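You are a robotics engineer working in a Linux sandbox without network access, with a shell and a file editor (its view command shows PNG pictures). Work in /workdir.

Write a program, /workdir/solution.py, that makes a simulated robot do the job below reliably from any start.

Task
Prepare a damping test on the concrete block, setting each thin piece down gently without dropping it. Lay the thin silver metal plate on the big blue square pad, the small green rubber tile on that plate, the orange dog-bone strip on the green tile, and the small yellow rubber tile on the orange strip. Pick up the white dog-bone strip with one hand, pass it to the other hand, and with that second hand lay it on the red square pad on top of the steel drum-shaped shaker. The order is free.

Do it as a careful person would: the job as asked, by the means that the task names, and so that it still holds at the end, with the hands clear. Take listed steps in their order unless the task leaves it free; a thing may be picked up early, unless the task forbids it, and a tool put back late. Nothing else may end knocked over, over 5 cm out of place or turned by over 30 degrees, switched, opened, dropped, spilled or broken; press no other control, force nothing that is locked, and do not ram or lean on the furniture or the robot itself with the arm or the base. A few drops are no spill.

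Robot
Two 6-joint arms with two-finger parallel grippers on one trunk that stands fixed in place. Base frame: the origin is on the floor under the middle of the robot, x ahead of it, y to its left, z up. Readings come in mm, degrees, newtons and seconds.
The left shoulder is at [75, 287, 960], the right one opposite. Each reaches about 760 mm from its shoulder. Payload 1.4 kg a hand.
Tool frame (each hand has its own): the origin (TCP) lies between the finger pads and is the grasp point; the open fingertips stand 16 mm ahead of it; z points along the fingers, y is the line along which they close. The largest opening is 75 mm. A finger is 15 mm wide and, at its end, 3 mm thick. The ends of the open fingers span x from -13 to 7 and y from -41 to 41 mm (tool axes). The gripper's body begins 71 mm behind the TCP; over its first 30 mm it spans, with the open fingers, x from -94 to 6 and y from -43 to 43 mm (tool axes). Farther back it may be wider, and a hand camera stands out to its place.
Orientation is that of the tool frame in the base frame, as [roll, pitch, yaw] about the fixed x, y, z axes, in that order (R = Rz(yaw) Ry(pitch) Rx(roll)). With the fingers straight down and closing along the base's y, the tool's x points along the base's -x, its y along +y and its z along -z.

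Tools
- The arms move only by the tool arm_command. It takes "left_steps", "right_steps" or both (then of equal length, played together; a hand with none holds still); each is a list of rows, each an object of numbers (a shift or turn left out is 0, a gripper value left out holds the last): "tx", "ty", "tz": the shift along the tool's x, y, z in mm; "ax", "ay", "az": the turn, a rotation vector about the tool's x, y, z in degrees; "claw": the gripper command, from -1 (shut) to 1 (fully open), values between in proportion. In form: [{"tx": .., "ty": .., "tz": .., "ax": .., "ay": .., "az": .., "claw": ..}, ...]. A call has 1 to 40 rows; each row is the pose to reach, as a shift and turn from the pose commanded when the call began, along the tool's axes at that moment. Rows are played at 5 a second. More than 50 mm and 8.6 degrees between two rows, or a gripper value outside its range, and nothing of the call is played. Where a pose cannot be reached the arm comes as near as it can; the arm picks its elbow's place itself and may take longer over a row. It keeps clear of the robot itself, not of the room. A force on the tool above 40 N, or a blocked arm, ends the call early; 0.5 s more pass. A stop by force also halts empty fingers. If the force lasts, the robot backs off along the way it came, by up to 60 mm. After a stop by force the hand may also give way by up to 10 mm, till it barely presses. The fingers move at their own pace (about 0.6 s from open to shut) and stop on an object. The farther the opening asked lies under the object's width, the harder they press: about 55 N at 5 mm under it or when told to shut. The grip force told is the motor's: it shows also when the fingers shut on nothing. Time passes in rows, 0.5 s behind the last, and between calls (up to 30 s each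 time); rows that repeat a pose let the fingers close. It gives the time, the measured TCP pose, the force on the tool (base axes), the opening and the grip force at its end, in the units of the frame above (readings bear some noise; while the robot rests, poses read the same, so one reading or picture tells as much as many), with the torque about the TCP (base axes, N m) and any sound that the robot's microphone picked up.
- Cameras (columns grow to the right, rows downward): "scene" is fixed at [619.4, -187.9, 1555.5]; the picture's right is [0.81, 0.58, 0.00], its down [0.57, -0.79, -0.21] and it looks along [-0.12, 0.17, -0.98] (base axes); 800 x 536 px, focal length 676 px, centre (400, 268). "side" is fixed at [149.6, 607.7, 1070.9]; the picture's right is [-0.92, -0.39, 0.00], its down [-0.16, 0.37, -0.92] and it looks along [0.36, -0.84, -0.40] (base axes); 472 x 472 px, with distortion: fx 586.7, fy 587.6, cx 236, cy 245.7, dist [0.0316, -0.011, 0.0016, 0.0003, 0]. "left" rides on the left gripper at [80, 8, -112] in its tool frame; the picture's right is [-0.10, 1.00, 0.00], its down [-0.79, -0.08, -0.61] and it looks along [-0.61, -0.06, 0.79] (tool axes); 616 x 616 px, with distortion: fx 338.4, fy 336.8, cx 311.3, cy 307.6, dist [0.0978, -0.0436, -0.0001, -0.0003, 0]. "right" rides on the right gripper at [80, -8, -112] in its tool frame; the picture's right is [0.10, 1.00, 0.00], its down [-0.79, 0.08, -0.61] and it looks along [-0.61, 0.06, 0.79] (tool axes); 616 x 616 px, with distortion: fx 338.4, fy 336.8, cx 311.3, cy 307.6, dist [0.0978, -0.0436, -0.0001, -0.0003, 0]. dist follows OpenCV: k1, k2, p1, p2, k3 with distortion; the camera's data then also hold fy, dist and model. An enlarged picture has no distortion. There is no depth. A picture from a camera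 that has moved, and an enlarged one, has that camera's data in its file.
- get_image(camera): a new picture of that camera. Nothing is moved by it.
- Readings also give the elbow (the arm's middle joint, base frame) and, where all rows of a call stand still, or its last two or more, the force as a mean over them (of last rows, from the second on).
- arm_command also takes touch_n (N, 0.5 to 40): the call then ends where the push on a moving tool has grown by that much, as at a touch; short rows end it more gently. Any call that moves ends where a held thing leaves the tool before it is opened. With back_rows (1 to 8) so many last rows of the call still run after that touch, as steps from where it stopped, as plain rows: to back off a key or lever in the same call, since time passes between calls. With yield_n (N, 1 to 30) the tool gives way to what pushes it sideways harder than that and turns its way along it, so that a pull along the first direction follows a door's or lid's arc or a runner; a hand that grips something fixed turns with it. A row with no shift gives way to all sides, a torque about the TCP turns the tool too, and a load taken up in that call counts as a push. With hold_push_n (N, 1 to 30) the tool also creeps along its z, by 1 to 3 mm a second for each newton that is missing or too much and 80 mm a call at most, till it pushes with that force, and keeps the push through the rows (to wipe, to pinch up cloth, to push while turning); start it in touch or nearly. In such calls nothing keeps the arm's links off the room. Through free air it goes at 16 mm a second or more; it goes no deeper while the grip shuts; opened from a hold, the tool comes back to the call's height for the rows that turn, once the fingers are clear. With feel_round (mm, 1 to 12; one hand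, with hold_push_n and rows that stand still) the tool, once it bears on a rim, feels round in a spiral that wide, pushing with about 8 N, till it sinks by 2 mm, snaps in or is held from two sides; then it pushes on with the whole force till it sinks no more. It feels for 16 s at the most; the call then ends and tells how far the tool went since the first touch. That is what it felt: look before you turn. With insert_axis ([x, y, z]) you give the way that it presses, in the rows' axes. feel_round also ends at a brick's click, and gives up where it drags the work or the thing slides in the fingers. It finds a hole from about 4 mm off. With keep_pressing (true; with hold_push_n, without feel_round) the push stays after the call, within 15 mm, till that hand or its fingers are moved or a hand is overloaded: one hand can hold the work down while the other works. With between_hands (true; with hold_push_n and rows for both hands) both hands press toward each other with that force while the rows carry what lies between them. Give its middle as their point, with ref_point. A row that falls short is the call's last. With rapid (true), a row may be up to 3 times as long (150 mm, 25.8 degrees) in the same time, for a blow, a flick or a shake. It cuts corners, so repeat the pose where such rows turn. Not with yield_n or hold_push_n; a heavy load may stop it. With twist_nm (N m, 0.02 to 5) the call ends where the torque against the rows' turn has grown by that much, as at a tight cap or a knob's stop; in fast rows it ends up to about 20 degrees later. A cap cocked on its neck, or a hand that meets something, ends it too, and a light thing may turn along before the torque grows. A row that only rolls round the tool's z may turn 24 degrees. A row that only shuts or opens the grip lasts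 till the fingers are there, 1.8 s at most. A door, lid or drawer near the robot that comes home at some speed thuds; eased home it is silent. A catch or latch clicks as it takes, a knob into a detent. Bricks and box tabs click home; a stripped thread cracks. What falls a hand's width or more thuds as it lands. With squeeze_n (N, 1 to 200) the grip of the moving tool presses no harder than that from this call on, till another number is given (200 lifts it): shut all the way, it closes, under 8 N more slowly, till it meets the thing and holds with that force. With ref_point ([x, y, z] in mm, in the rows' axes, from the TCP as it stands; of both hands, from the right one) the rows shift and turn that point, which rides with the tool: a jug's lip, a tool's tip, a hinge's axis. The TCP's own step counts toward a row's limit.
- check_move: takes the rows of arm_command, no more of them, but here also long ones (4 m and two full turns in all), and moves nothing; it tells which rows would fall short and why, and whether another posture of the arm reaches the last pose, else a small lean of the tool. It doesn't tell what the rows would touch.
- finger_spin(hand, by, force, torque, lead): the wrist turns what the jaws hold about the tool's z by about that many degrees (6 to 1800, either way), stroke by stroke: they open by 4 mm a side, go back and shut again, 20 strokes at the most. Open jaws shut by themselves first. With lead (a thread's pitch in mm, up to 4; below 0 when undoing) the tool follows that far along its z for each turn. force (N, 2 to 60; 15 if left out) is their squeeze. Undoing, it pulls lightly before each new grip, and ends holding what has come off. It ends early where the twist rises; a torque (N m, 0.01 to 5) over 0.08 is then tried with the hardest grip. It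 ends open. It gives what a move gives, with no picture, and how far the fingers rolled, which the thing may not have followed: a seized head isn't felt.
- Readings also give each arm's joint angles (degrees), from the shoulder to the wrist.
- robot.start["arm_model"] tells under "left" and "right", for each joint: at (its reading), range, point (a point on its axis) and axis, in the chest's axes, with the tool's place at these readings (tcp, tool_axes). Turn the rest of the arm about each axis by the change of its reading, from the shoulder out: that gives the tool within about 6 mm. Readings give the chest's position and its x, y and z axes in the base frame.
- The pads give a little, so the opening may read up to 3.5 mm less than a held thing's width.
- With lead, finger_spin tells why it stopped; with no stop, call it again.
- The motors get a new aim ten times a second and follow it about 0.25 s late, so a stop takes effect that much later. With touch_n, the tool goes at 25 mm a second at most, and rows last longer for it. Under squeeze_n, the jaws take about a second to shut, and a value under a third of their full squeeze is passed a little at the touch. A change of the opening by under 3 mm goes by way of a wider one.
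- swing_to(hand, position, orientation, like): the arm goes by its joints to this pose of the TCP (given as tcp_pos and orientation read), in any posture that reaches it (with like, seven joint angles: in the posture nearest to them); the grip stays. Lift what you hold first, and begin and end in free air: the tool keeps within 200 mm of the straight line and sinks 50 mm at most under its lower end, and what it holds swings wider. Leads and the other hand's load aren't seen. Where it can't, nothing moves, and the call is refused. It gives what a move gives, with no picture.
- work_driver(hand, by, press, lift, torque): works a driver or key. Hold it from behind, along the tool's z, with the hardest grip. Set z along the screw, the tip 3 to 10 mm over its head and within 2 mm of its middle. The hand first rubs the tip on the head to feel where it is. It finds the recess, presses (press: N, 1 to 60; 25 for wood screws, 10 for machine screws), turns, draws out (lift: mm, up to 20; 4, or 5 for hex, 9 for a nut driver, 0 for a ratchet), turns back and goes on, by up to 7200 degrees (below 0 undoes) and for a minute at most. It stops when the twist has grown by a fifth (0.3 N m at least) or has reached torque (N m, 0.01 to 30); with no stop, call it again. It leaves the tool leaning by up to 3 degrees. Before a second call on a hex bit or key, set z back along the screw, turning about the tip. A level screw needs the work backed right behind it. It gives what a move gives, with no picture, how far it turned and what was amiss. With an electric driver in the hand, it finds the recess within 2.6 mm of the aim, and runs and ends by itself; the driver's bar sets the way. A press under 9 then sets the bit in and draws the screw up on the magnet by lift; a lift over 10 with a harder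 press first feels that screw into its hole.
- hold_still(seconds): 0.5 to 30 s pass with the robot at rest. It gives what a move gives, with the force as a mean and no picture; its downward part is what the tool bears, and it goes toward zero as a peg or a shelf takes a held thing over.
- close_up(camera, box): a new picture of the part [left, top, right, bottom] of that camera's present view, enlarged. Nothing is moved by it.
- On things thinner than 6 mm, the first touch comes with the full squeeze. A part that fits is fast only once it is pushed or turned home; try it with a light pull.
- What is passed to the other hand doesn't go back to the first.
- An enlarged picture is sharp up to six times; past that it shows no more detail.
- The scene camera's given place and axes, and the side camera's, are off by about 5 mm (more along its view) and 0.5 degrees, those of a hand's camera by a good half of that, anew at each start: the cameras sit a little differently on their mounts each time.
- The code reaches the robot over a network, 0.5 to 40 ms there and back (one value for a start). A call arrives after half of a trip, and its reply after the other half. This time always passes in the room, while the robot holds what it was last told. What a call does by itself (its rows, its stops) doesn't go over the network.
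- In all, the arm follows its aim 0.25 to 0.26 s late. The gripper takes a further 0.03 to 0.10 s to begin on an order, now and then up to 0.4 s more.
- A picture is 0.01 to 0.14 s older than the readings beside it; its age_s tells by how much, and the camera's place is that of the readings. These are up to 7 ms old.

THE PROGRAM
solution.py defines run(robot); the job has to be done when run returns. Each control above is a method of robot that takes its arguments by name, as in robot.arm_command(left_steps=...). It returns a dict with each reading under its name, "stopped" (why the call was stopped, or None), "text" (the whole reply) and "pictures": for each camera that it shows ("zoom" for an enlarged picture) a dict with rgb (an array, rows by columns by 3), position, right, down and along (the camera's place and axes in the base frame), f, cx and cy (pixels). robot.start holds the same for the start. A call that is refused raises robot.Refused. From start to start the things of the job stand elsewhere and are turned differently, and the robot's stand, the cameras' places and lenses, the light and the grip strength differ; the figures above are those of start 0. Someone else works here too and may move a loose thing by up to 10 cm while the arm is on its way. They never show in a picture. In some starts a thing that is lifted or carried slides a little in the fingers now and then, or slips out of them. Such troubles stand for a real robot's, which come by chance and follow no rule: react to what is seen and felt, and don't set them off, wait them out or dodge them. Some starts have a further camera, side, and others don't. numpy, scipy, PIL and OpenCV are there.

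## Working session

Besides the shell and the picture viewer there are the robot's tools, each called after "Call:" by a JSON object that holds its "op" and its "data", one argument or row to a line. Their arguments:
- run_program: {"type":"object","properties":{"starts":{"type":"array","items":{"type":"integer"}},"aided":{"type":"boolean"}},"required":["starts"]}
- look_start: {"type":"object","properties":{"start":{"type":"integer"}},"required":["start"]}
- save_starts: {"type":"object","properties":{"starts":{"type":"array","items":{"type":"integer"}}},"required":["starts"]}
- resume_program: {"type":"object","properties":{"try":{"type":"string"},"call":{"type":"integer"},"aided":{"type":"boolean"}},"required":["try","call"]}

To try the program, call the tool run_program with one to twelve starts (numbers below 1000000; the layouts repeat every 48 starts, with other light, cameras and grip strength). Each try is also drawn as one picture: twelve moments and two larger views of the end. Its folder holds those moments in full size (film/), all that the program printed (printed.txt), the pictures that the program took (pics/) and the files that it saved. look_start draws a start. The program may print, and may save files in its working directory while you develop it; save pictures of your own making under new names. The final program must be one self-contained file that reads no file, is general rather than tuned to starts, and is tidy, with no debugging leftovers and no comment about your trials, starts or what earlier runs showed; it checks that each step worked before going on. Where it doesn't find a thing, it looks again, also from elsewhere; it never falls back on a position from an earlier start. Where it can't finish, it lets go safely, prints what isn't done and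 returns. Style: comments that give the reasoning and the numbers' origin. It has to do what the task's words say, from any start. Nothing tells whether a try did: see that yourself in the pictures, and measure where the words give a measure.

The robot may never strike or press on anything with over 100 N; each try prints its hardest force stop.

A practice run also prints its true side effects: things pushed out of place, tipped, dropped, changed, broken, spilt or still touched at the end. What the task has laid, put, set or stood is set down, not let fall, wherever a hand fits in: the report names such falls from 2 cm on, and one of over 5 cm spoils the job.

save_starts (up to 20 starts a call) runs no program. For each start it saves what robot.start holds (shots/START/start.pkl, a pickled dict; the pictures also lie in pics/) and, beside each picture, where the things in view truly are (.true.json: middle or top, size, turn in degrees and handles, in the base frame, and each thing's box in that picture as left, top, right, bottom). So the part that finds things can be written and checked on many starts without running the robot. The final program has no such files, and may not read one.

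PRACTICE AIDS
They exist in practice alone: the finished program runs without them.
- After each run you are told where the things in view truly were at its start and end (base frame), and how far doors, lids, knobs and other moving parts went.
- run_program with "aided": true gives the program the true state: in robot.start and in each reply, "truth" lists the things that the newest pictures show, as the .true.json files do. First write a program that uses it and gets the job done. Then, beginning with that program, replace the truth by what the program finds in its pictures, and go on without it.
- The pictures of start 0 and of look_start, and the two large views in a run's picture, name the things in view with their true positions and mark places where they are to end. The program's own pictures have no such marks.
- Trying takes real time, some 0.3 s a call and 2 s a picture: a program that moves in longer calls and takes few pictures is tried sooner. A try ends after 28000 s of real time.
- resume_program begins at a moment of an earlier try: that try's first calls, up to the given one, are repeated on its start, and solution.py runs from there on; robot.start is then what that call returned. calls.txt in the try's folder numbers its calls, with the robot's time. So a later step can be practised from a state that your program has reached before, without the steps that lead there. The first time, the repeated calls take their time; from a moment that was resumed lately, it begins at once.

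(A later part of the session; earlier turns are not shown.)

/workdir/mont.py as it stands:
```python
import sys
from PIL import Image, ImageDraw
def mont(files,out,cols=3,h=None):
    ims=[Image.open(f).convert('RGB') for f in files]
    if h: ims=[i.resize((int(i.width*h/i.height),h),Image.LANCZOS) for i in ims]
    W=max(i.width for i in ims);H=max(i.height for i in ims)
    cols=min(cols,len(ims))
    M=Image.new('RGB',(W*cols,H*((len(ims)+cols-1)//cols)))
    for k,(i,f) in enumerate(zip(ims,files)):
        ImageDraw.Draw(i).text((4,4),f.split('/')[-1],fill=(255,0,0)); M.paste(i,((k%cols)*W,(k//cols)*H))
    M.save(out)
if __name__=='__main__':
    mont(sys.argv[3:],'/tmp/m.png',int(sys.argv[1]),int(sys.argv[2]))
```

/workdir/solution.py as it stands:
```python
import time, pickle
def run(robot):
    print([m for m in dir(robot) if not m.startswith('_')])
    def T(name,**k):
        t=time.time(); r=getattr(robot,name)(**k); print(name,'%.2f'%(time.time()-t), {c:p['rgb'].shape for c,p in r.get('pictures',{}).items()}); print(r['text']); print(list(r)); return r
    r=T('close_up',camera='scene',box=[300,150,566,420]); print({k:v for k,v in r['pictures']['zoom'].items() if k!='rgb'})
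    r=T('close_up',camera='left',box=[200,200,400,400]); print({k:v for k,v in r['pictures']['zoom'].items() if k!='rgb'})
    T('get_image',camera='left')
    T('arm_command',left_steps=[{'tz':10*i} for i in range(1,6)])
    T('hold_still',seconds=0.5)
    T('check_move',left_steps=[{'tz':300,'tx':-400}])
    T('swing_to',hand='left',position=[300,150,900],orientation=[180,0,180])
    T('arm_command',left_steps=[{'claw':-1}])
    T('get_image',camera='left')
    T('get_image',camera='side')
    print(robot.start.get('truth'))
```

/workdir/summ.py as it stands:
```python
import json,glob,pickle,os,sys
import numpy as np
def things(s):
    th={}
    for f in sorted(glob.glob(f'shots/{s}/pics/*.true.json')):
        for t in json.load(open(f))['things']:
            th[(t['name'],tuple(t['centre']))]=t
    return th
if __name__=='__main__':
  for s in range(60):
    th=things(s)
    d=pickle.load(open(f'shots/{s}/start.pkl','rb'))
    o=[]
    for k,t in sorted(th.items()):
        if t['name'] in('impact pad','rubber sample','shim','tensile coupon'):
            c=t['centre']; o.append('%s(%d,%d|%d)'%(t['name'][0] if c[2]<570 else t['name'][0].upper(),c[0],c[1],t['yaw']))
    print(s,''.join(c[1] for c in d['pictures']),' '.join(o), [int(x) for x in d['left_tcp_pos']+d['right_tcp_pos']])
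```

View /tmp/m.png

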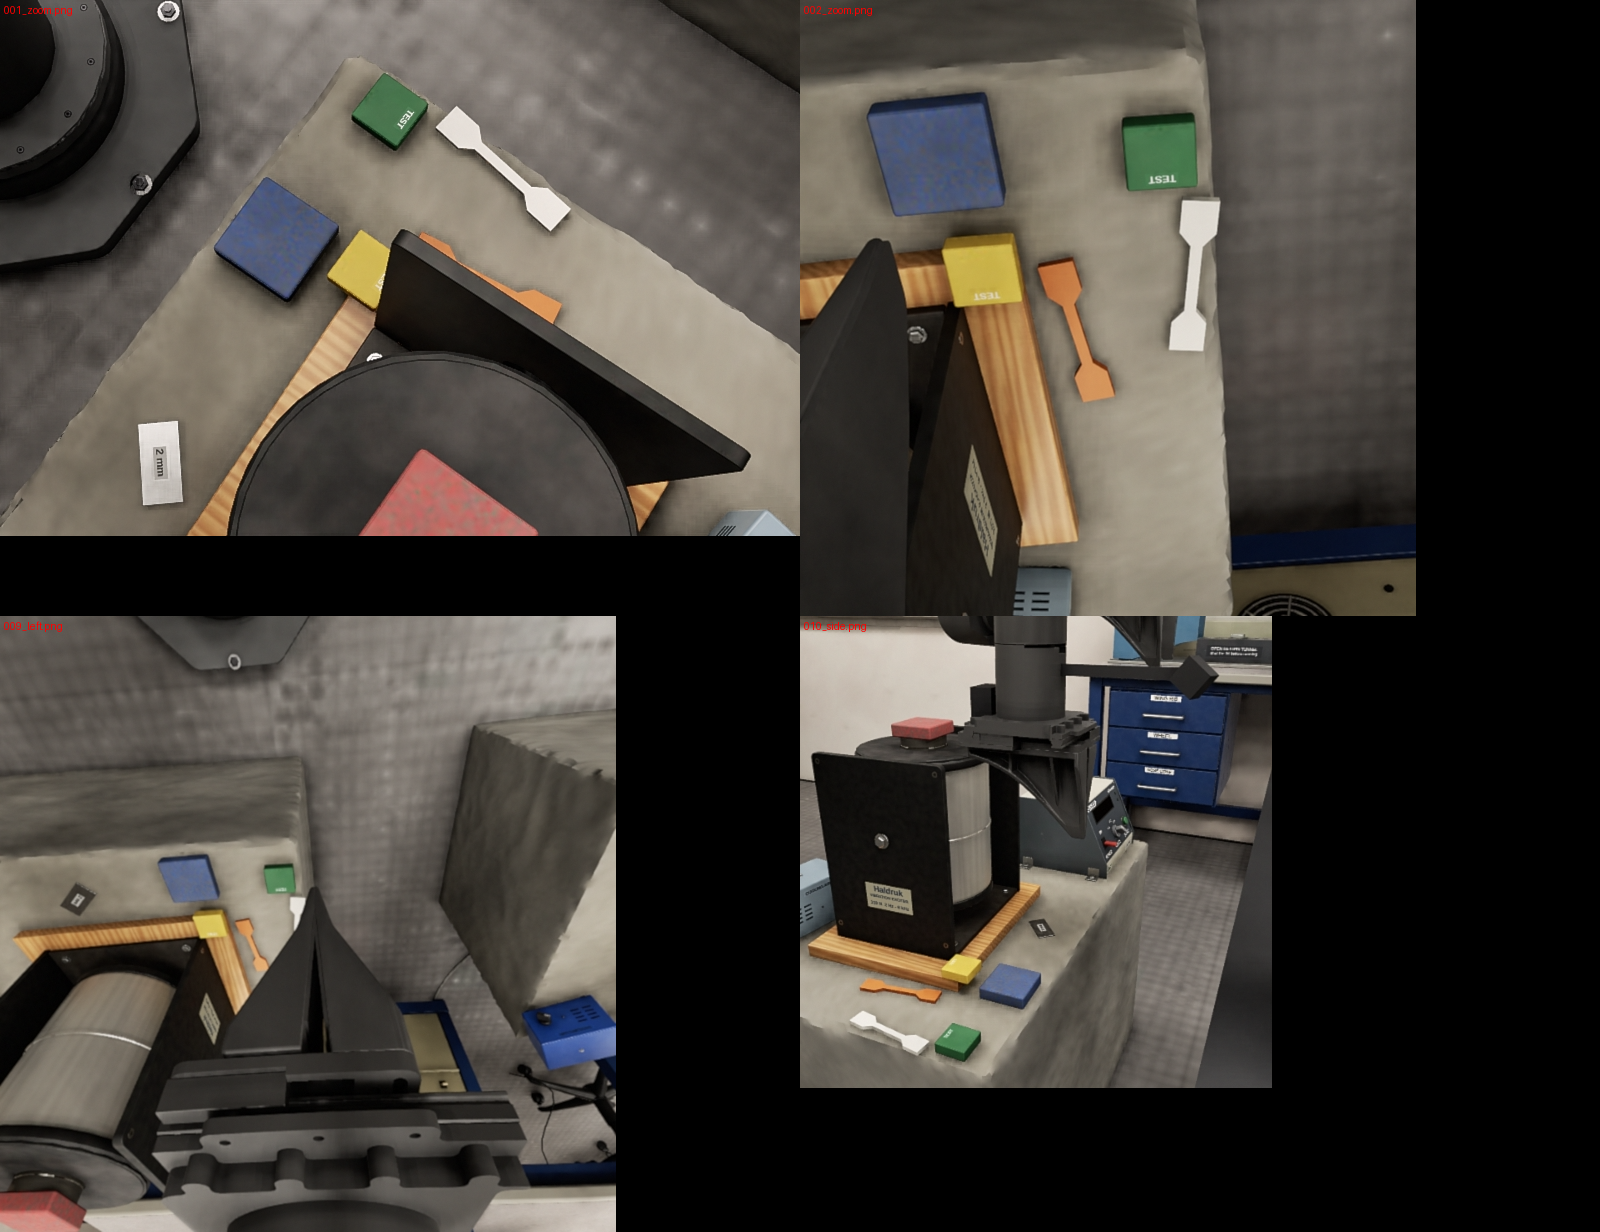

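```bash
mkdir -p /workdir/dev; cd /workdir; mv summ.py mont.py dev/; cat > dev/geo.py <<'E'
import numpy as np, cv2, pickle, json, glob
from scipy.spatial.transform import Rotation as Rot
def T(R=None,p=(0,0,0)):
    M=np.eye(4)
    if R is not None: M[:3,:3]=R
    M[:3,3]=p; return M
def Rz(a): a=np.radians(a); c,s=np.cos(a),np.sin(a); return np.array([[c,-s,0],[s,c,0],[0,0,1.]])
def app(M,P): return np.asarray(P,float)@M[:3,:3].T+M[:3,3]
class Cam:
    def __init__(s,p):
        s.rgb=p.get('rgb'); R=np.array([p['right'],p['down'],p['along']],float).T
        s.T=T(Rot.from_matrix(R).as_matrix(),p['position']); s.f=np.array([p['f'],p.get('fy',p['f'])]); s.c=np.array([p['cx'],p['cy']],float)
        s.d=np.array(p['dist'],float) if p.get('dist') is not None else np.zeros(5)
    def proj(s,P,Tc=None):
        Tc=s.T if Tc is None else Tc
        q=(np.asarray(P,float)-Tc[:3,3])@Tc[:3,:3]; x=q[...,0]/q[...,2]; y=q[...,1]/q[...,2]; r=np.minimum(x*x+y*y,2.0)
        k1,k2,p1,p2,k3=s.d; g=1+r*(k1+r*(k2+r*k3))
        return np.stack([x*g+2*p1*x*y+p2*(r+2*x*x),y*g+p1*(r+2*y*y)+2*p2*x*y],-1)*s.f+s.c-0.5
    def ray(s,uv):
        K=np.array([[s.f[0],0,s.c[0]-.5],[0,s.f[1],s.c[1]-.5],[0,0,1]])
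        n=cv2.undistortPoints(np.asarray(uv,float).reshape(-1,1,2),K,s.d).reshape(-1,2)
        return np.c_[n,np.ones(len(n))]@s.T[:3,:3].T
    def onz(s,uv,z):
        r=s.ray(uv); return s.T[:3,3]+r*((z-s.T[2,3])/r[:,2:])
def rect(cam,W,z,xr,yr,res=1.0):
    xs=np.arange(xr[1],xr[0],-res); ys=np.arange(yr[1],yr[0],-res)
    X,Y=np.meshgrid(xs,ys,indexing='ij'); uv=cam.proj(app(W,np.stack([X,Y,np.full_like(X,z)],-1))).astype(np.float32)
    return cv2.remap(cam.rgb,uv[...,0],uv[...,1],cv2.INTER_CUBIC)
def load(s): return pickle.load(open(f'/workdir/shots/{s}/start.pkl','rb'))
def truth(s):
    th={}
    for f in sorted(glob.glob(f'/workdir/shots/{s}/pics/*.true.json')):
        for t in json.load(open(f))['things']:
            if 'size' in t: th[(t['name'],tuple(t['centre']))]=t
    return list(th.values())
def Wof(s):
    red=[t for t in truth(s) if t['name']=='impact pad' and t['centre'][2]>800][0]
    return T(Rz(red['yaw']+90),red['centre'][:2]+[0])
def loadpic(f):
    p=json.load(open(f.replace('.png','.json'))); p['rgb']=cv2.imread(f)[...,::-1].copy(); return p
E
cd dev; python3 - <<'E'
from geo import *
tiles=[]
for s in range(60):
    d=load(s); c=Cam(d['pictures']['scene']); t=[t for t in truth(s) if t['name']=='shim'][0]
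    im=rect(c,T(Rz(t['yaw']),t['centre'][:2]+[0]),552,(-50,50),(-40,40),0.6).copy()
    cv2.putText(im,str(s),(2,12),0,0.4,(255,0,0)); tiles.append(im)
M=np.vstack([np.hstack(tiles[i:i+12]) for i in range(0,60,12)]); cv2.imwrite('/tmp/a.png',M[...,::-1])
E
```

```text
(no output)
```

View /tmp/a.png

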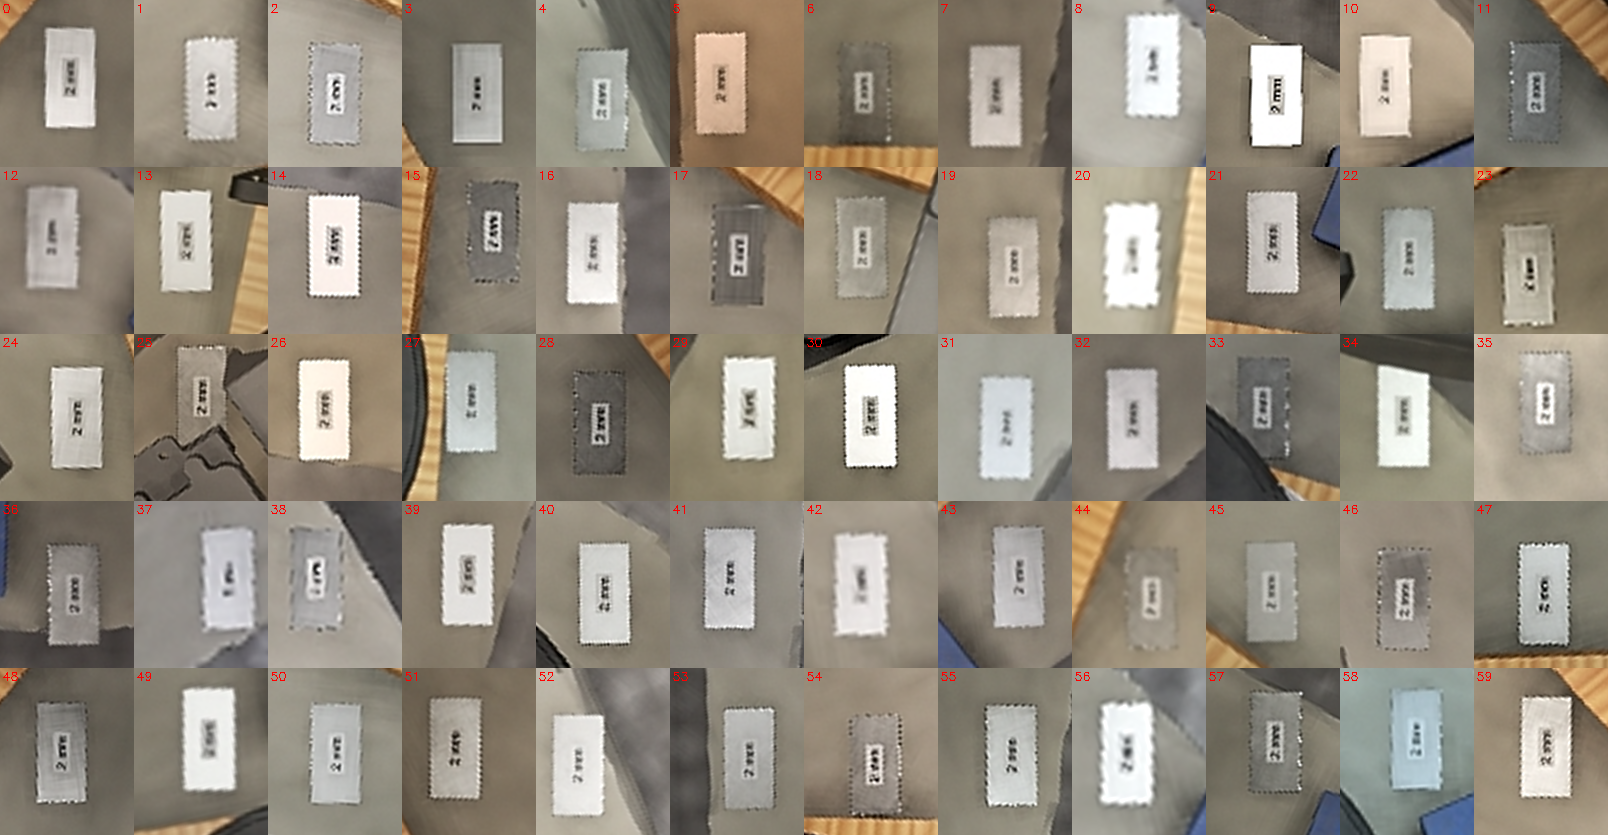

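```bash
cd /workdir/dev; cat >> geo.py <<'E'
from scipy.optimize import least_squares
SG=np.array([[i,j,k] for i in(-1,1) for j in(-1,1) for k in(-1,1)])
def pert(Tc,x): return T(Rot.from_rotvec(x[3:]).as_matrix()@Tc[:3,:3],Tc[:3,3]+x[:3])
def fixcam(c,things,sp=8,sr=0.05):
    H,W=c.rgb.shape[:2]
    th=[t for t in things if 'size' in t and 'box' in t and t['box'][0]>1 and t['box'][1]>1 and t['box'][2]<W-2 and t['box'][3]<H-2]
    P=[app(T(Rz(t['yaw']),t['centre']),SG*np.array(t['size'])/2) for t in th]
    def res(x):
        o=[]
        for t,p in zip(th,P):
            uv=c.proj(p,pert(c.T,x))+0.5; o+=list(np.r_[uv.min(0),uv.max(0)]-t['box'])
        return np.r_[np.array(o)/0.5,x[:3]/sp,x[3:]/sr]
    r=least_squares(res,np.zeros(6),x_scale=[1,1,1,.001,.001,.001],loss='soft_l1'); c.T=pert(c.T,r.x); return r.x,r.fun[:-6]*0.5
def truecam(s,name):
    c=Cam(load(s)['pictures'][name]); x,r=fixcam(c,json.load(open(f'/workdir/shots/{s}/pics/000_{name}.true.json'))['things'],8 if name in('scene','side') else 15,0.012 if name in('scene','side') else 0.07); return c,x,r
E
python3 - <<'E'
from geo import *
np.set_printoptions(precision=1,suppress=True,linewidth=200)
for s in range(8):
    for n in ('scene','left','right'):
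        c,x,r=truecam(s,n); print(s,n,x[:3],np.degrees(x[3:]),len(r)//4,'%.2f'%r.std() if len(r) else '',r.reshape(-1,4).mean(0) if len(r) else '')
def grid(im,xr,yr,res):
    im=im.copy()
    for x in range(-(-xr[0]//50)*50,xr[1],50):
        r=int((xr[1]-x)/res); im[r,::4]=(0,255,255); cv2.putText(im,str(x),(0,r),0,0.4,(255,0,0))
    for y in range(-(-yr[0]//50)*50,yr[1],50):
        r=int((yr[1]-y)/res); im[::4,r]=(0,255,255); cv2.putText(im,str(y),(r,10),0,0.4,(255,0,0))
    return im
xr=(-320,380);yr=(-620,380)
out=[]
for z in (550,572,850,):
    A=np.array([rect(truecam(s,'scene')[0],Wof(s),z,xr,yr,1.0) for s in range(60)]).astype(float)
    A[A.sum(-1)==0]=np.nan
    out.append(grid(np.nan_to_num(np.nanmedian(A,0)).astype(np.uint8),xr,yr,1.0))
cv2.imwrite('/tmp/a.png',np.vstack([np.hstack(out[:2]),np.hstack([out[2],out[2]*0])])[...,::-1])
E
```

```text
bash:  1542 Killed                     python3 - <<'E'
from geo import *
np.set_printoptions(precision=1,suppress=True,linewidth=200)
for s in range(8):
    for n in ('scene','left','right'):
        c,x,r=truecam(s,n); print(s,n,x[:3],np.degrees(x[3:]),len(r)//4,'%.2f'%r.std() if len(r) else '',r.reshape(-1,4).mean(0) if len(r) else '')
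def grid(im,xr,yr,res):
    im=im.copy()
    for x in range(-(-xr[0]//50)*50,xr[1],50):
        r=int((xr[1]-x)/res); im[r,::4]=(0,255,255); cv2.putText(im,str(x),(0,r),0,0.4,(255,0,0))
    for y in range(-(-yr[0]//50)*50,yr[1],50):
        r=int((yr[1]-y)/res); im[::4,r]=(0,255,255); cv2.putText(im,str(y),(r,10),0,0.4,(255,0,0))
    return im
xr=(-320,380);yr=(-620,380)
out=[]
for z in (550,572,850,):
    A=np.array([rect(truecam(s,'scene')[0],Wof(s),z,xr,yr,1.0) for s in range(60)]).astype(float)
    A[A.sum(-1)==0]=np.nan
    out.append(grid(np.nan_to_num(np.nanmedian(A,0)).astype(np.uint8),xr,yr,1.0))
cv2.imwrite('/tmp/a.png',np.vstack([np.hstack(out[:2]),np.hstack([out[2],out[2]*0])])[...,::-1])
E
```

View /tmp/a.png

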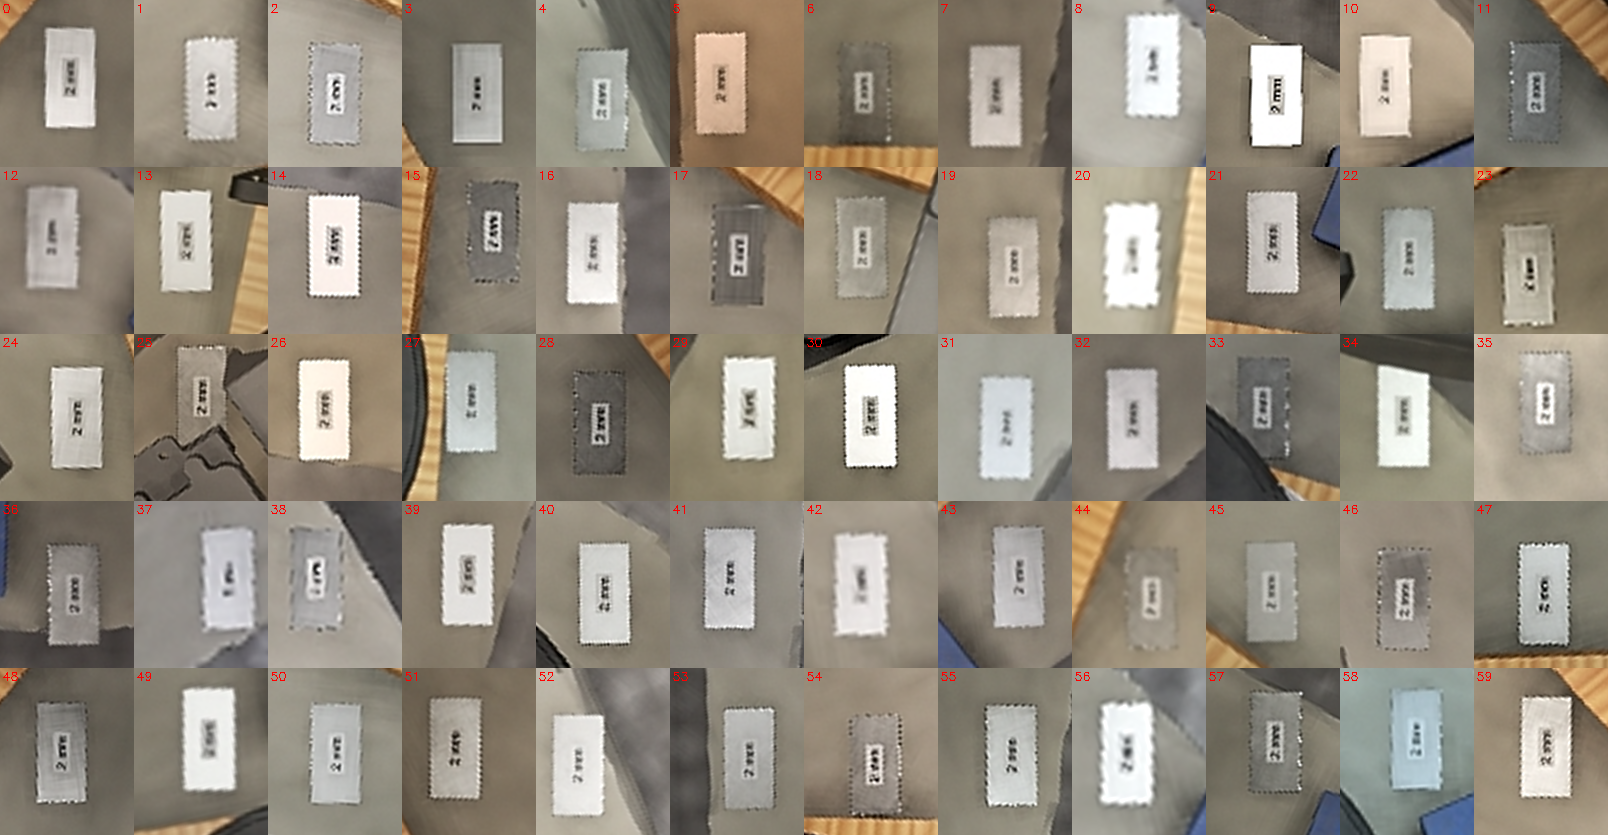

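```bash
cd /workdir/dev; cat >> geo.py <<'E'
def grid(im,xr,yr,res,step=50):
    im=im.copy()
    for x in range((xr[0]//step+1)*step,xr[1],step):
        r=int((xr[1]-x)/res); im[r,::6]=(0,255,255); cv2.putText(im,str(x),(0,r),0,0.4,(255,0,0))
    for y in range((yr[0]//step+1)*step,yr[1],step):
        r=int((yr[1]-y)/res); im[::6,r]=(0,255,255); cv2.putText(im,str(y),(r,10),0,0.4,(255,0,0))
    return im
def med(ims):
    A=np.sort(np.array(ims),0); n=(A.sum(-1,dtype=np.uint16)>0).sum(0); k=len(A)-1-n//2
    return np.take_along_axis(A,np.repeat(k[None,...,None],3,-1),0)[0]
E
python3 - <<'E'
from geo import *
np.set_printoptions(precision=1,suppress=True,linewidth=200)
for s in range(6):
    for n in ('scene','left','right'):
        c,x,r=truecam(s,n); print(s,n,x[:3],np.degrees(x[3:]),len(r)//4,'%.2f'%r.std() if len(r) else '',r.reshape(-1,4).mean(0) if len(r) else '')
xr=(-320,380);yr=(-620,380)
out=[]
C=[truecam(s,'scene')[0] for s in range(60)]
for z in (550,572,850,862):
    out.append(grid(med([rect(C[s],Wof(s),z,xr,yr,1.0) for s in range(60)]),xr,yr,1.0))
cv2.imwrite('/tmp/a.png',np.vstack([np.hstack(out[:2]),np.hstack(out[2:])])[...,::-1])
E
```

```text
0 scene [ 1.8 -1.1 14.5] [ 0.2  0.1 -0.2] 7 2.42 [-1.2 -0.4  1.8  1.2]
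0 left [-10.2   3.6  -7.7] [0.3 0.1 1.1] 7 9.73 [-0.2 -2.4  7.2  0.3]
0 right [ 1.4 -0.1  3.4] [-2.3  1.4  0.5] 6 2.19 [-1.7 -0.4  0.3  1.1]
1 scene [-3.9  0.6  5.5] [-0.4  0.1  0.1] 7 0.84 [-0.6 -0.5  0.7  0.4]
1 left [ 8.1 -1.2  1.6] [-1.2  0.6  2.6] 6 0.45 [-0.1 -0.2  0.2  0.3]
1 right [ -1.6 -11.8   7.4] [ 1.8 -0.5 -2.5] 3 13.57 [-10.5  -0.2   0.2  11.2]
2 scene [ 2.2 -3.7  1.3] [ 0.3 -0.   0.6] 7 0.68 [-0.2 -0.6  0.3  0.7]
2 left [-23.5   3.1  -3.4] [ 1.4 -2.3 -1.2] 7 10.04 [-5.8 -1.1  1.8  5. ]
2 right [  4.9 -19.   -9.9] [-0.9 -0.1  1.3] 3 0.66 [-0.7 -0.2  0.4  0.3]
3 scene [-4.  -0.3 14.4] [-0.3 -0.3  0.1] 7 0.66 [-0.4 -0.3  0.5  0.3]
3 left [  2.5 -12.2   5.5] [-0.3 -0.5  1.9] 6 0.49 [-0.3 -0.2  0.4  0.1]
3 right [-13.1   2.8 -10.6] [ 0.  -2.4 -0.9] 7 4.97 [-2.4 -0.2  0.2  3.3]
4 scene [ 1.6 -2.7 -3.3] [-0.4 -0.1  0.1] 7 0.50 [-0.2 -0.3  0.2  0.4]
4 left [-25.4 -12.3 -12.9] [-2.4 -4.6  3.3] 7 2.44 [-0.5 -0.3  0.4  2.5]
4 right [-9.9 -4.3 42.6] [-3.5  0.6  2.6] 4 3.34 [-3.2 -0.7  1.1  0.4]
5 scene [0.2 3.5 5.3] [-0.2 -0.6  0. ] 7 0.90 [-0.4 -0.4  0.4  1. ]
5 left [-4.6 14.  -1.2] [ 1.5  2.  -1.5] 7 10.07 [-0.6 -2.2  7.7  0.2]
5 right [-9.  -2.1  0.5] [ 1.5  0.2 -1. ] 6 5.90 [-2.4 -0.3  0.1  4.3]
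```

View /tmp/a.png

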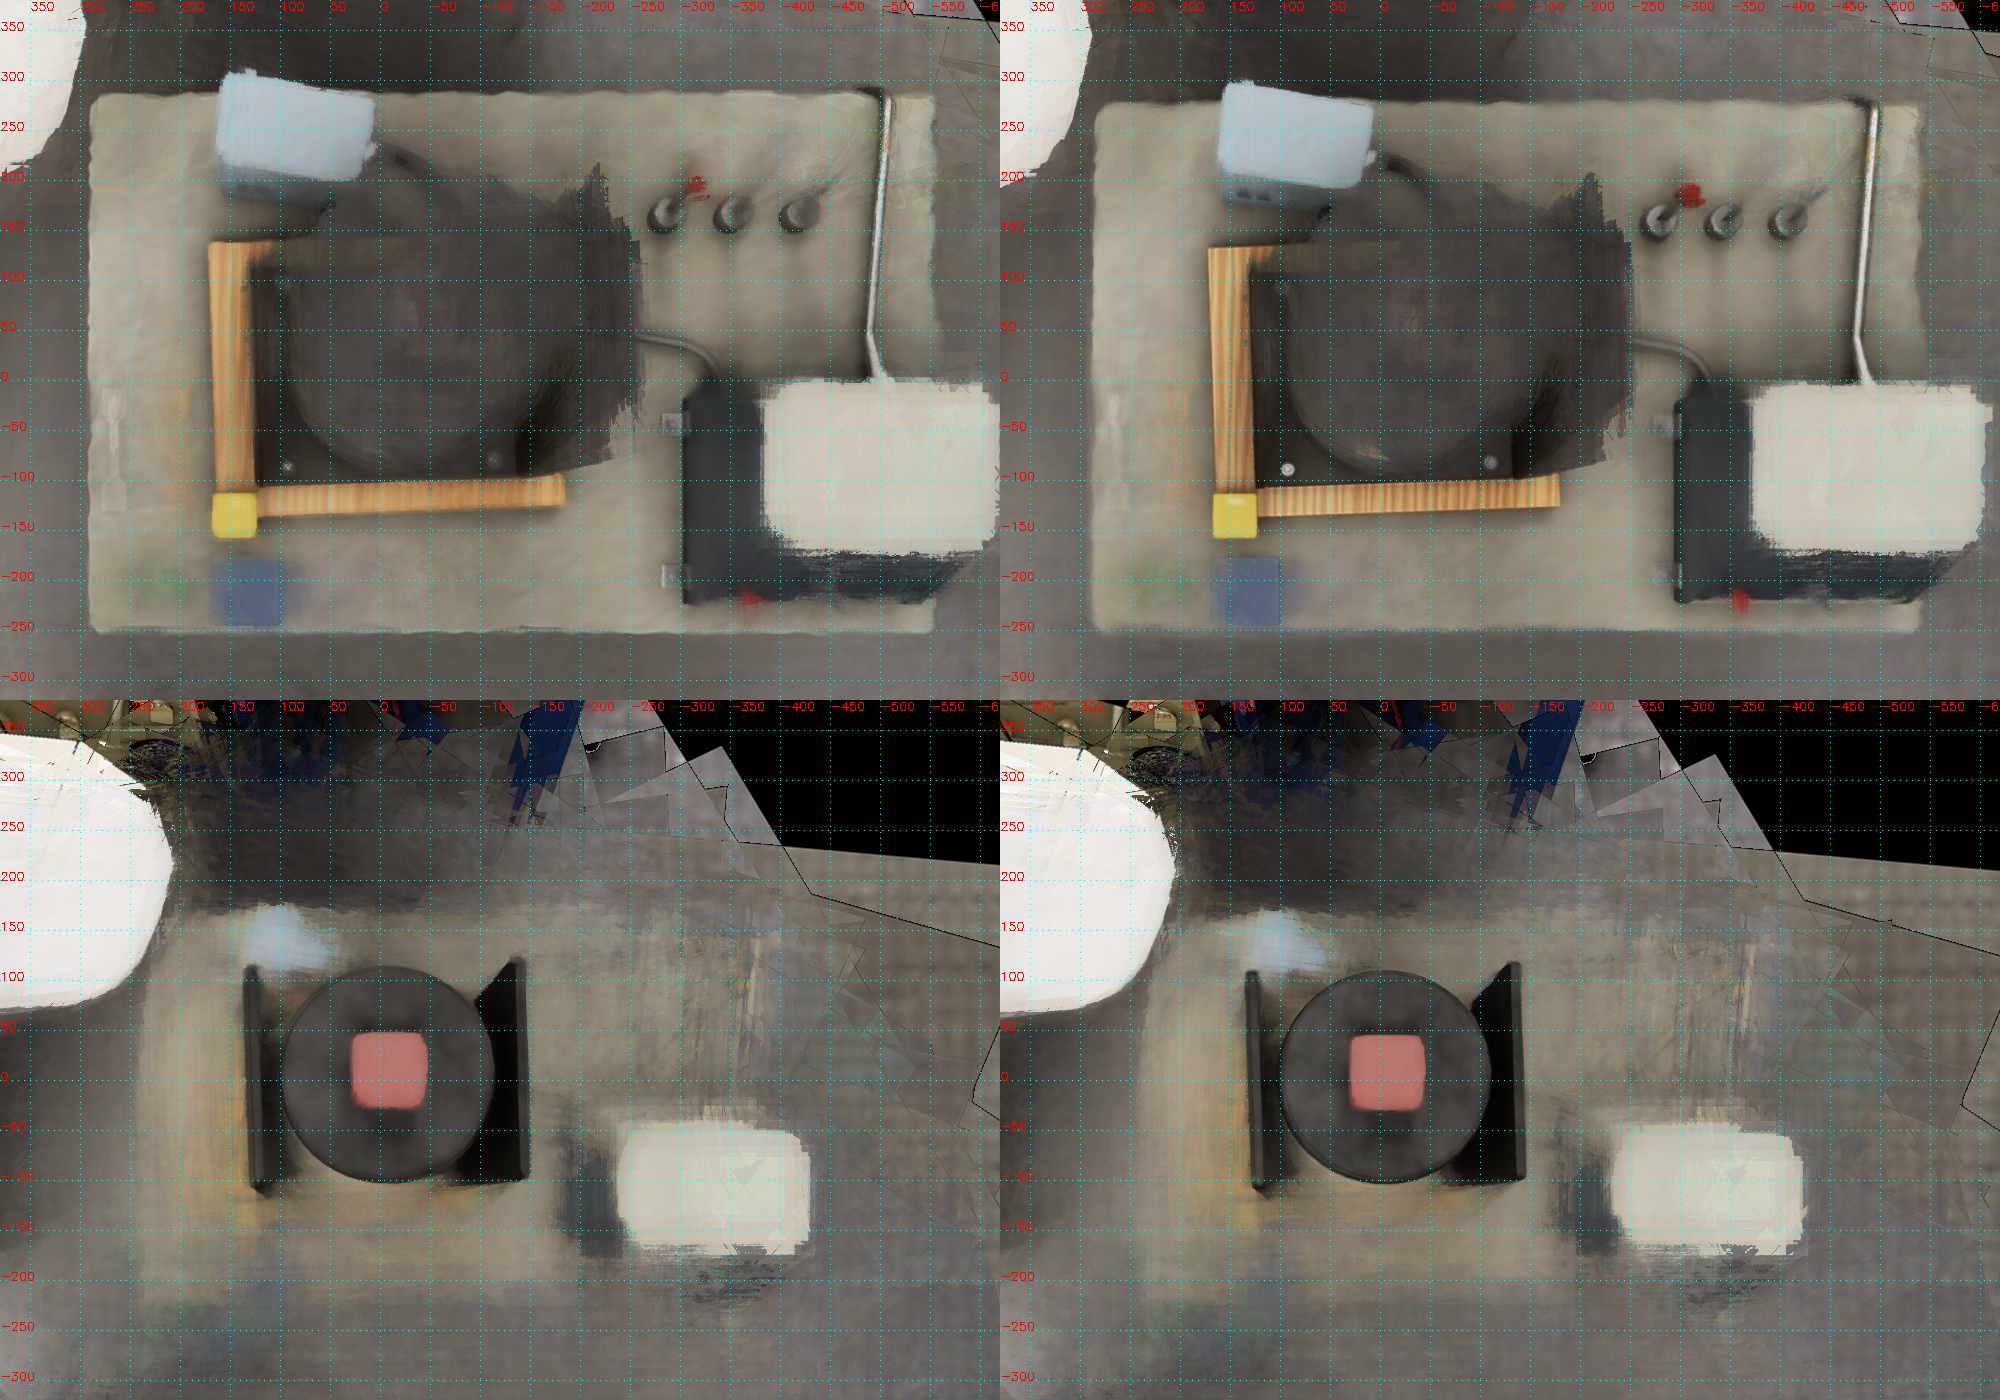

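```bash
cd /workdir/dev; python3 - <<'E'
from geo import *
xr=(-500,500);yr=(100,1100)
out=[]
C=[truecam(s,'scene')[0] for s in range(60)]
for z in (550,950,975,1000):
    out.append(grid(med([rect(C[s],Wof(s),z,xr,yr,2.0) for s in range(60)]),xr,yr,2.0,100))
cv2.imwrite('/tmp/a.png',np.vstack([np.hstack(out[:2]),np.hstack(out[2:])])[...,::-1])
E
cd ..; python3 dev/mont.py 4 472 shots/{2,10,13,38,4,8,14,31}/pics/000_side.png
```

```text
(no output)
```

View /tmp/a.png

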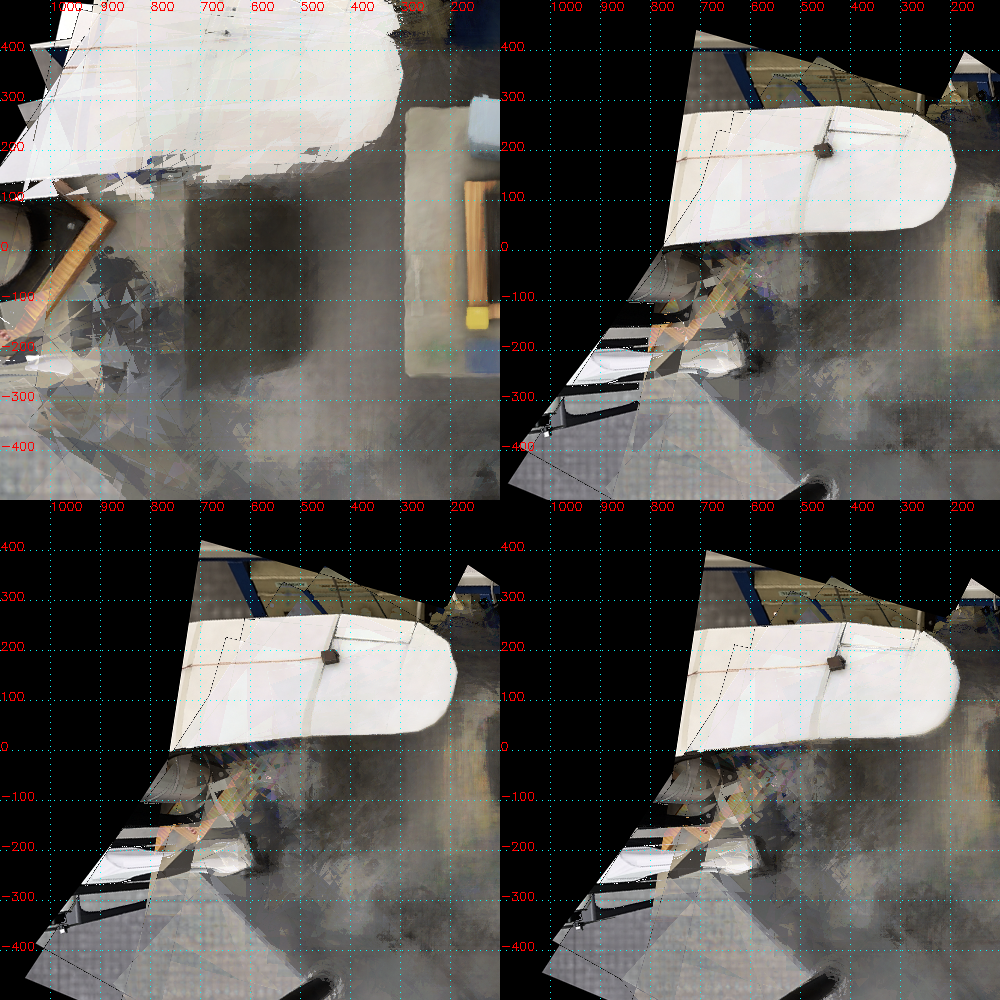

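View /tmp/m.png

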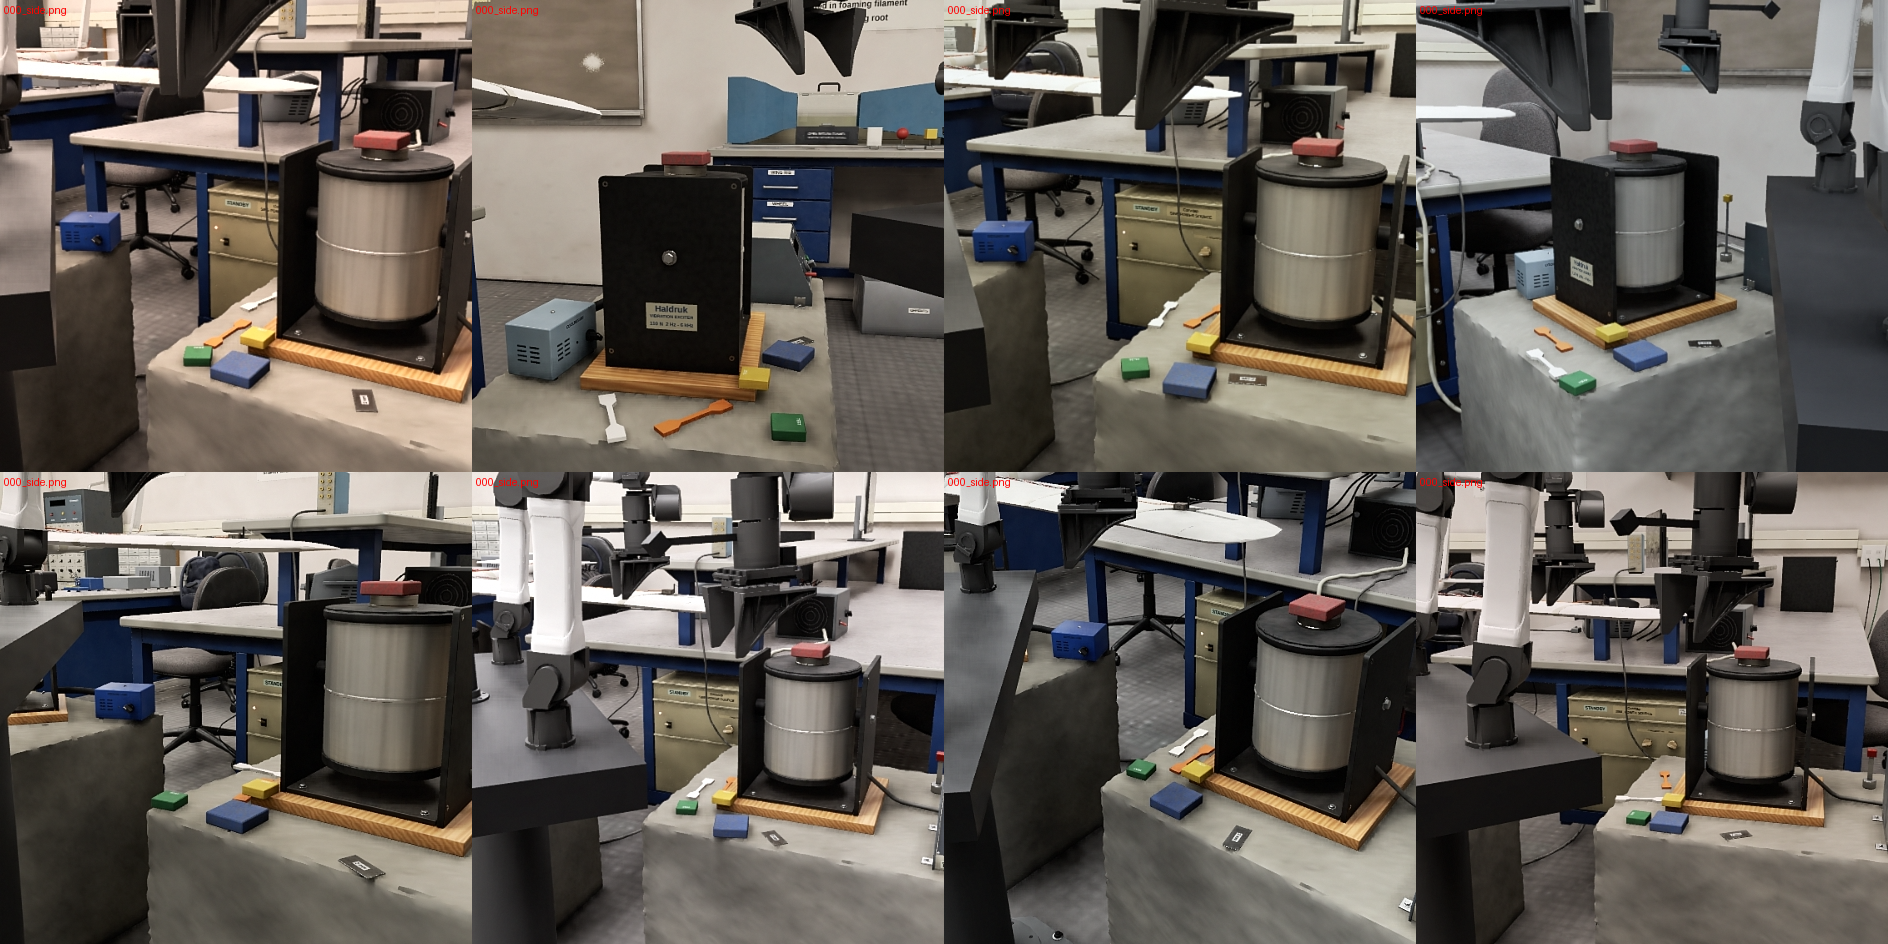

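```bash
cd /workdir/dev; python3 - <<'E'
from geo import *
np.set_printoptions(precision=2,suppress=True,linewidth=200)
def zero(m):
    # points / axes at zero-ish reference posture
    at=np.array(m['at']); P=np.array(m['point']);A=np.array(m['axis']); ref=np.array([0,0,0,90,0,90,0.])
    M=np.eye(4); out=[]
    for i in range(7):
        if i==2: continue
        out.append((app(M,P[i]),M[:3,:3]@A[i]))
        R=Rot.from_rotvec(A[i]/np.linalg.norm(A[i])*np.radians(ref[i]-at[i])).as_matrix(); M=M@T(R,P[i]-R@P[i])
    return out,M@T(np.array(m['tool_axes']).T,m['tcp'])
for s in (0,1,10,38):
  for h in('left','right'):
    o,t=zero(load(s)['arm_model'][h]); print(s,h,*[f'{p}{a}' for p,a in o],t[:3].ravel(),sep=' ')
E
```

```text
0 left [ 60.  300.  -40.9][ 0.  0. -1.] [ 79.99 300.03   0.  ][-0.  1.  0.] [ 80.04 299.94 263.99][-0.  1.  0.] [325.07 299.96 324.  ][-0.  1.  0.] [399.03 299.96 363.47][0. 0. 1.] [434.37 299.94 323.93][-1.  0.  0.] [ -0.     0.     1.   565.38  -0.     1.    -0.   299.98  -1.     0.    -0.   279.94]
0 right [  60.  -300.   -40.9][0. 0. 1.] [  80.01 -300.03    0.  ][-0.  1.  0.] [  79.95 -299.97  263.97][-0.  1. -0.] [ 325.01 -299.99  323.94][-0.  1. -0.] [ 398.95 -300.    363.42][-0. -0. -1.] [ 434.31 -300.05  323.94][ 1.  0. -0.] [  -0.     -0.      1.    565.27   -0.      1.      0.   -299.96   -1.      0.     -0.    279.89]
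1 left [ 60.  300.  -40.9][ 0.  0. -1.] [ 79.95 299.97  -0.  ][-0.  1.  0.] [ 79.97 300.   264.  ][-0.  1.  0.] [325.04 299.98 323.99][-0.  1.  0.] [398.99 299.98 363.43][0. 0. 1.] [434.34 300.05 323.92][-1. -0.  0.] [ -0.    -0.     1.   565.32   0.     1.     0.   299.99  -1.     0.    -0.   279.94]
1 right [  60.  -300.   -40.9][0. 0. 1.] [  79.96 -300.      0.  ][-0.  1.  0.] [  80.03 -299.98  264.01][-0.  1. -0.] [ 325.01 -299.95  324.07][-0.  1. -0.] [ 399.05 -299.95  363.49][ 0.  0. -1.] [ 434.31 -299.97  323.99][1. 0. 0.] [  -0.      0.      1.    565.4    -0.      1.      0.   -300.02   -1.      0.      0.    280.02]
10 left [ 60.  300.  -40.9][ 0.  0. -1.] [ 79.96 299.95   0.  ][-0.  1.  0.] [ 79.97 300.   264.01][-0.  1. -0.] [324.97 299.97 324.05][-0.  1. -0.] [399.03 300.   363.61][0. 0. 1.] [434.28 300.07 324.06][-1. -0.  0.] [ -0.    -0.     1.   565.33   0.     1.     0.   300.04  -1.     0.    -0.   280.11]
10 right [  60.  -300.   -40.9][0. 0. 1.] [  80.   -299.98    0.  ][-0.  1.  0.] [  79.95 -299.99  263.95][-0.  1. -0.] [ 324.97 -299.91  324.04][-0.  1. -0.] [ 399.01 -299.97  363.59][ 0.  0. -1.] [ 434.28 -299.97  324.07][1. 0. 0.] [   0.     -0.      1.    565.23    0.      1.      0.   -299.97   -1.     -0.      0.    280.04]
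38 left [ 60.  300.  -40.9][ 0.  0. -1.] [ 80.   299.96   0.  ][-0.  1.  0.] [ 80.01 300.02 264.05][-0.  1.  0.] [325.   299.99 323.96][-0.  1.  0.] [398.94 300.01 363.49][-0. -0.  1.] [434.3  300.02 323.96][-1. -0. -0.] [  0.    -0.     1.   565.24  -0.     1.     0.   300.03  -1.    -0.     0.   279.97]
38 right [  60.  -300.   -40.9][0. 0. 1.] [  79.95 -299.97    0.  ][-0.  1.  0.] [  80. -300.  264.][-0.  1. -0.] [ 325.   -299.96  324.03][-0.  1.  0.] [ 399.01 -299.99  363.56][ 0.  0. -1.] [ 434.31 -299.96  324.04][1. 0. 0.] [   0.     -0.      1.    565.3    -0.      1.      0.   -299.97   -1.      0.      0.    280.01]
```

```bash
cd /workdir; cat > dev/mini.py <<'E'
import numpy as np, pickle, time
from scipy.spatial.transform import Rotation as Rot
np.set_printoptions(precision=2,suppress=True,linewidth=200)
def T(R=None,p=(0,0,0)):
    M=np.eye(4)
    if R is not None: M[:3,:3]=R
    M[:3,3]=p; return M
def grip(p,head=0,tilt=0): return T(Rot.from_euler('ZY',[head,180-tilt],degrees=True).as_matrix(),p)
def rd(r,h): return T(Rot.from_euler('xyz',r[h+'_orientation'],degrees=True).as_matrix(),r[h+'_tcp_pos'])
def err(A,B): return np.r_[B[:3,3]-A[:3,3],Rot.from_matrix(B[:3,:3]@A[:3,:3].T).as_rotvec(degrees=True)]
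class Arm:
    def __init__(s,robot,h): s.r=robot;s.h=h;s.cmd=rd(robot.start,h);s.last=robot.start
    def go(s,G,claw=None,step=30,hold=0,**k):
        D=np.linalg.inv(s.cmd)@G; rv=Rot.from_matrix(D[:3,:3]).as_rotvec(degrees=True); t=D[:3,3]
        n=int(max(1,np.ceil(np.linalg.norm(t)/step),np.ceil(np.linalg.norm(rv)/6)))
        rows=[dict(zip('tx ty tz ax ay az'.split(),map(float,np.r_[t,rv]*min(1,i/n)))) for i in range(1,n+1+hold)]
        if claw is not None: rows[0]['claw']=claw
        s.last=s.r.arm_command(**{s.h+'_steps':rows},**k); s.cmd=G.copy()
        print(s.h,'t',s.last['time'],'cmd',G[:3,3],'err',err(G,rd(s.last,s.h)),'F',s.last[s.h+'_ft_force'],s.last.get(s.h+'_mean force'),s.last['stopped'])
        return s.last
E
cat dev/mini.py > solution.py; cat >> solution.py <<'E'
def run(robot):
    L=Arm(robot,'left')
    L.go(grip([300,230,760],23,0))
    robot.get_image(camera='side'); r=robot.get_image(camera='left'); print(r.get('truth')[:1])
    L.go(grip([300,230,760],-67,0))
    robot.get_image(camera='side')
    L.go(grip([300,230,760],-67,0),claw=-1,hold=3)
    robot.get_image(camera='side')
    L.go(grip([480,150,640],-20,30),claw=1)
    robot.get_image(camera='side');robot.get_image(camera='scene')
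    G=L.cmd.copy()
    for ax in range(3):
        for d in (1,1,1,1,-1,-1,-1,-1,-1,-1):
            G[ax,3]+=d; L.go(G)
E
```

```text
(no output)
```

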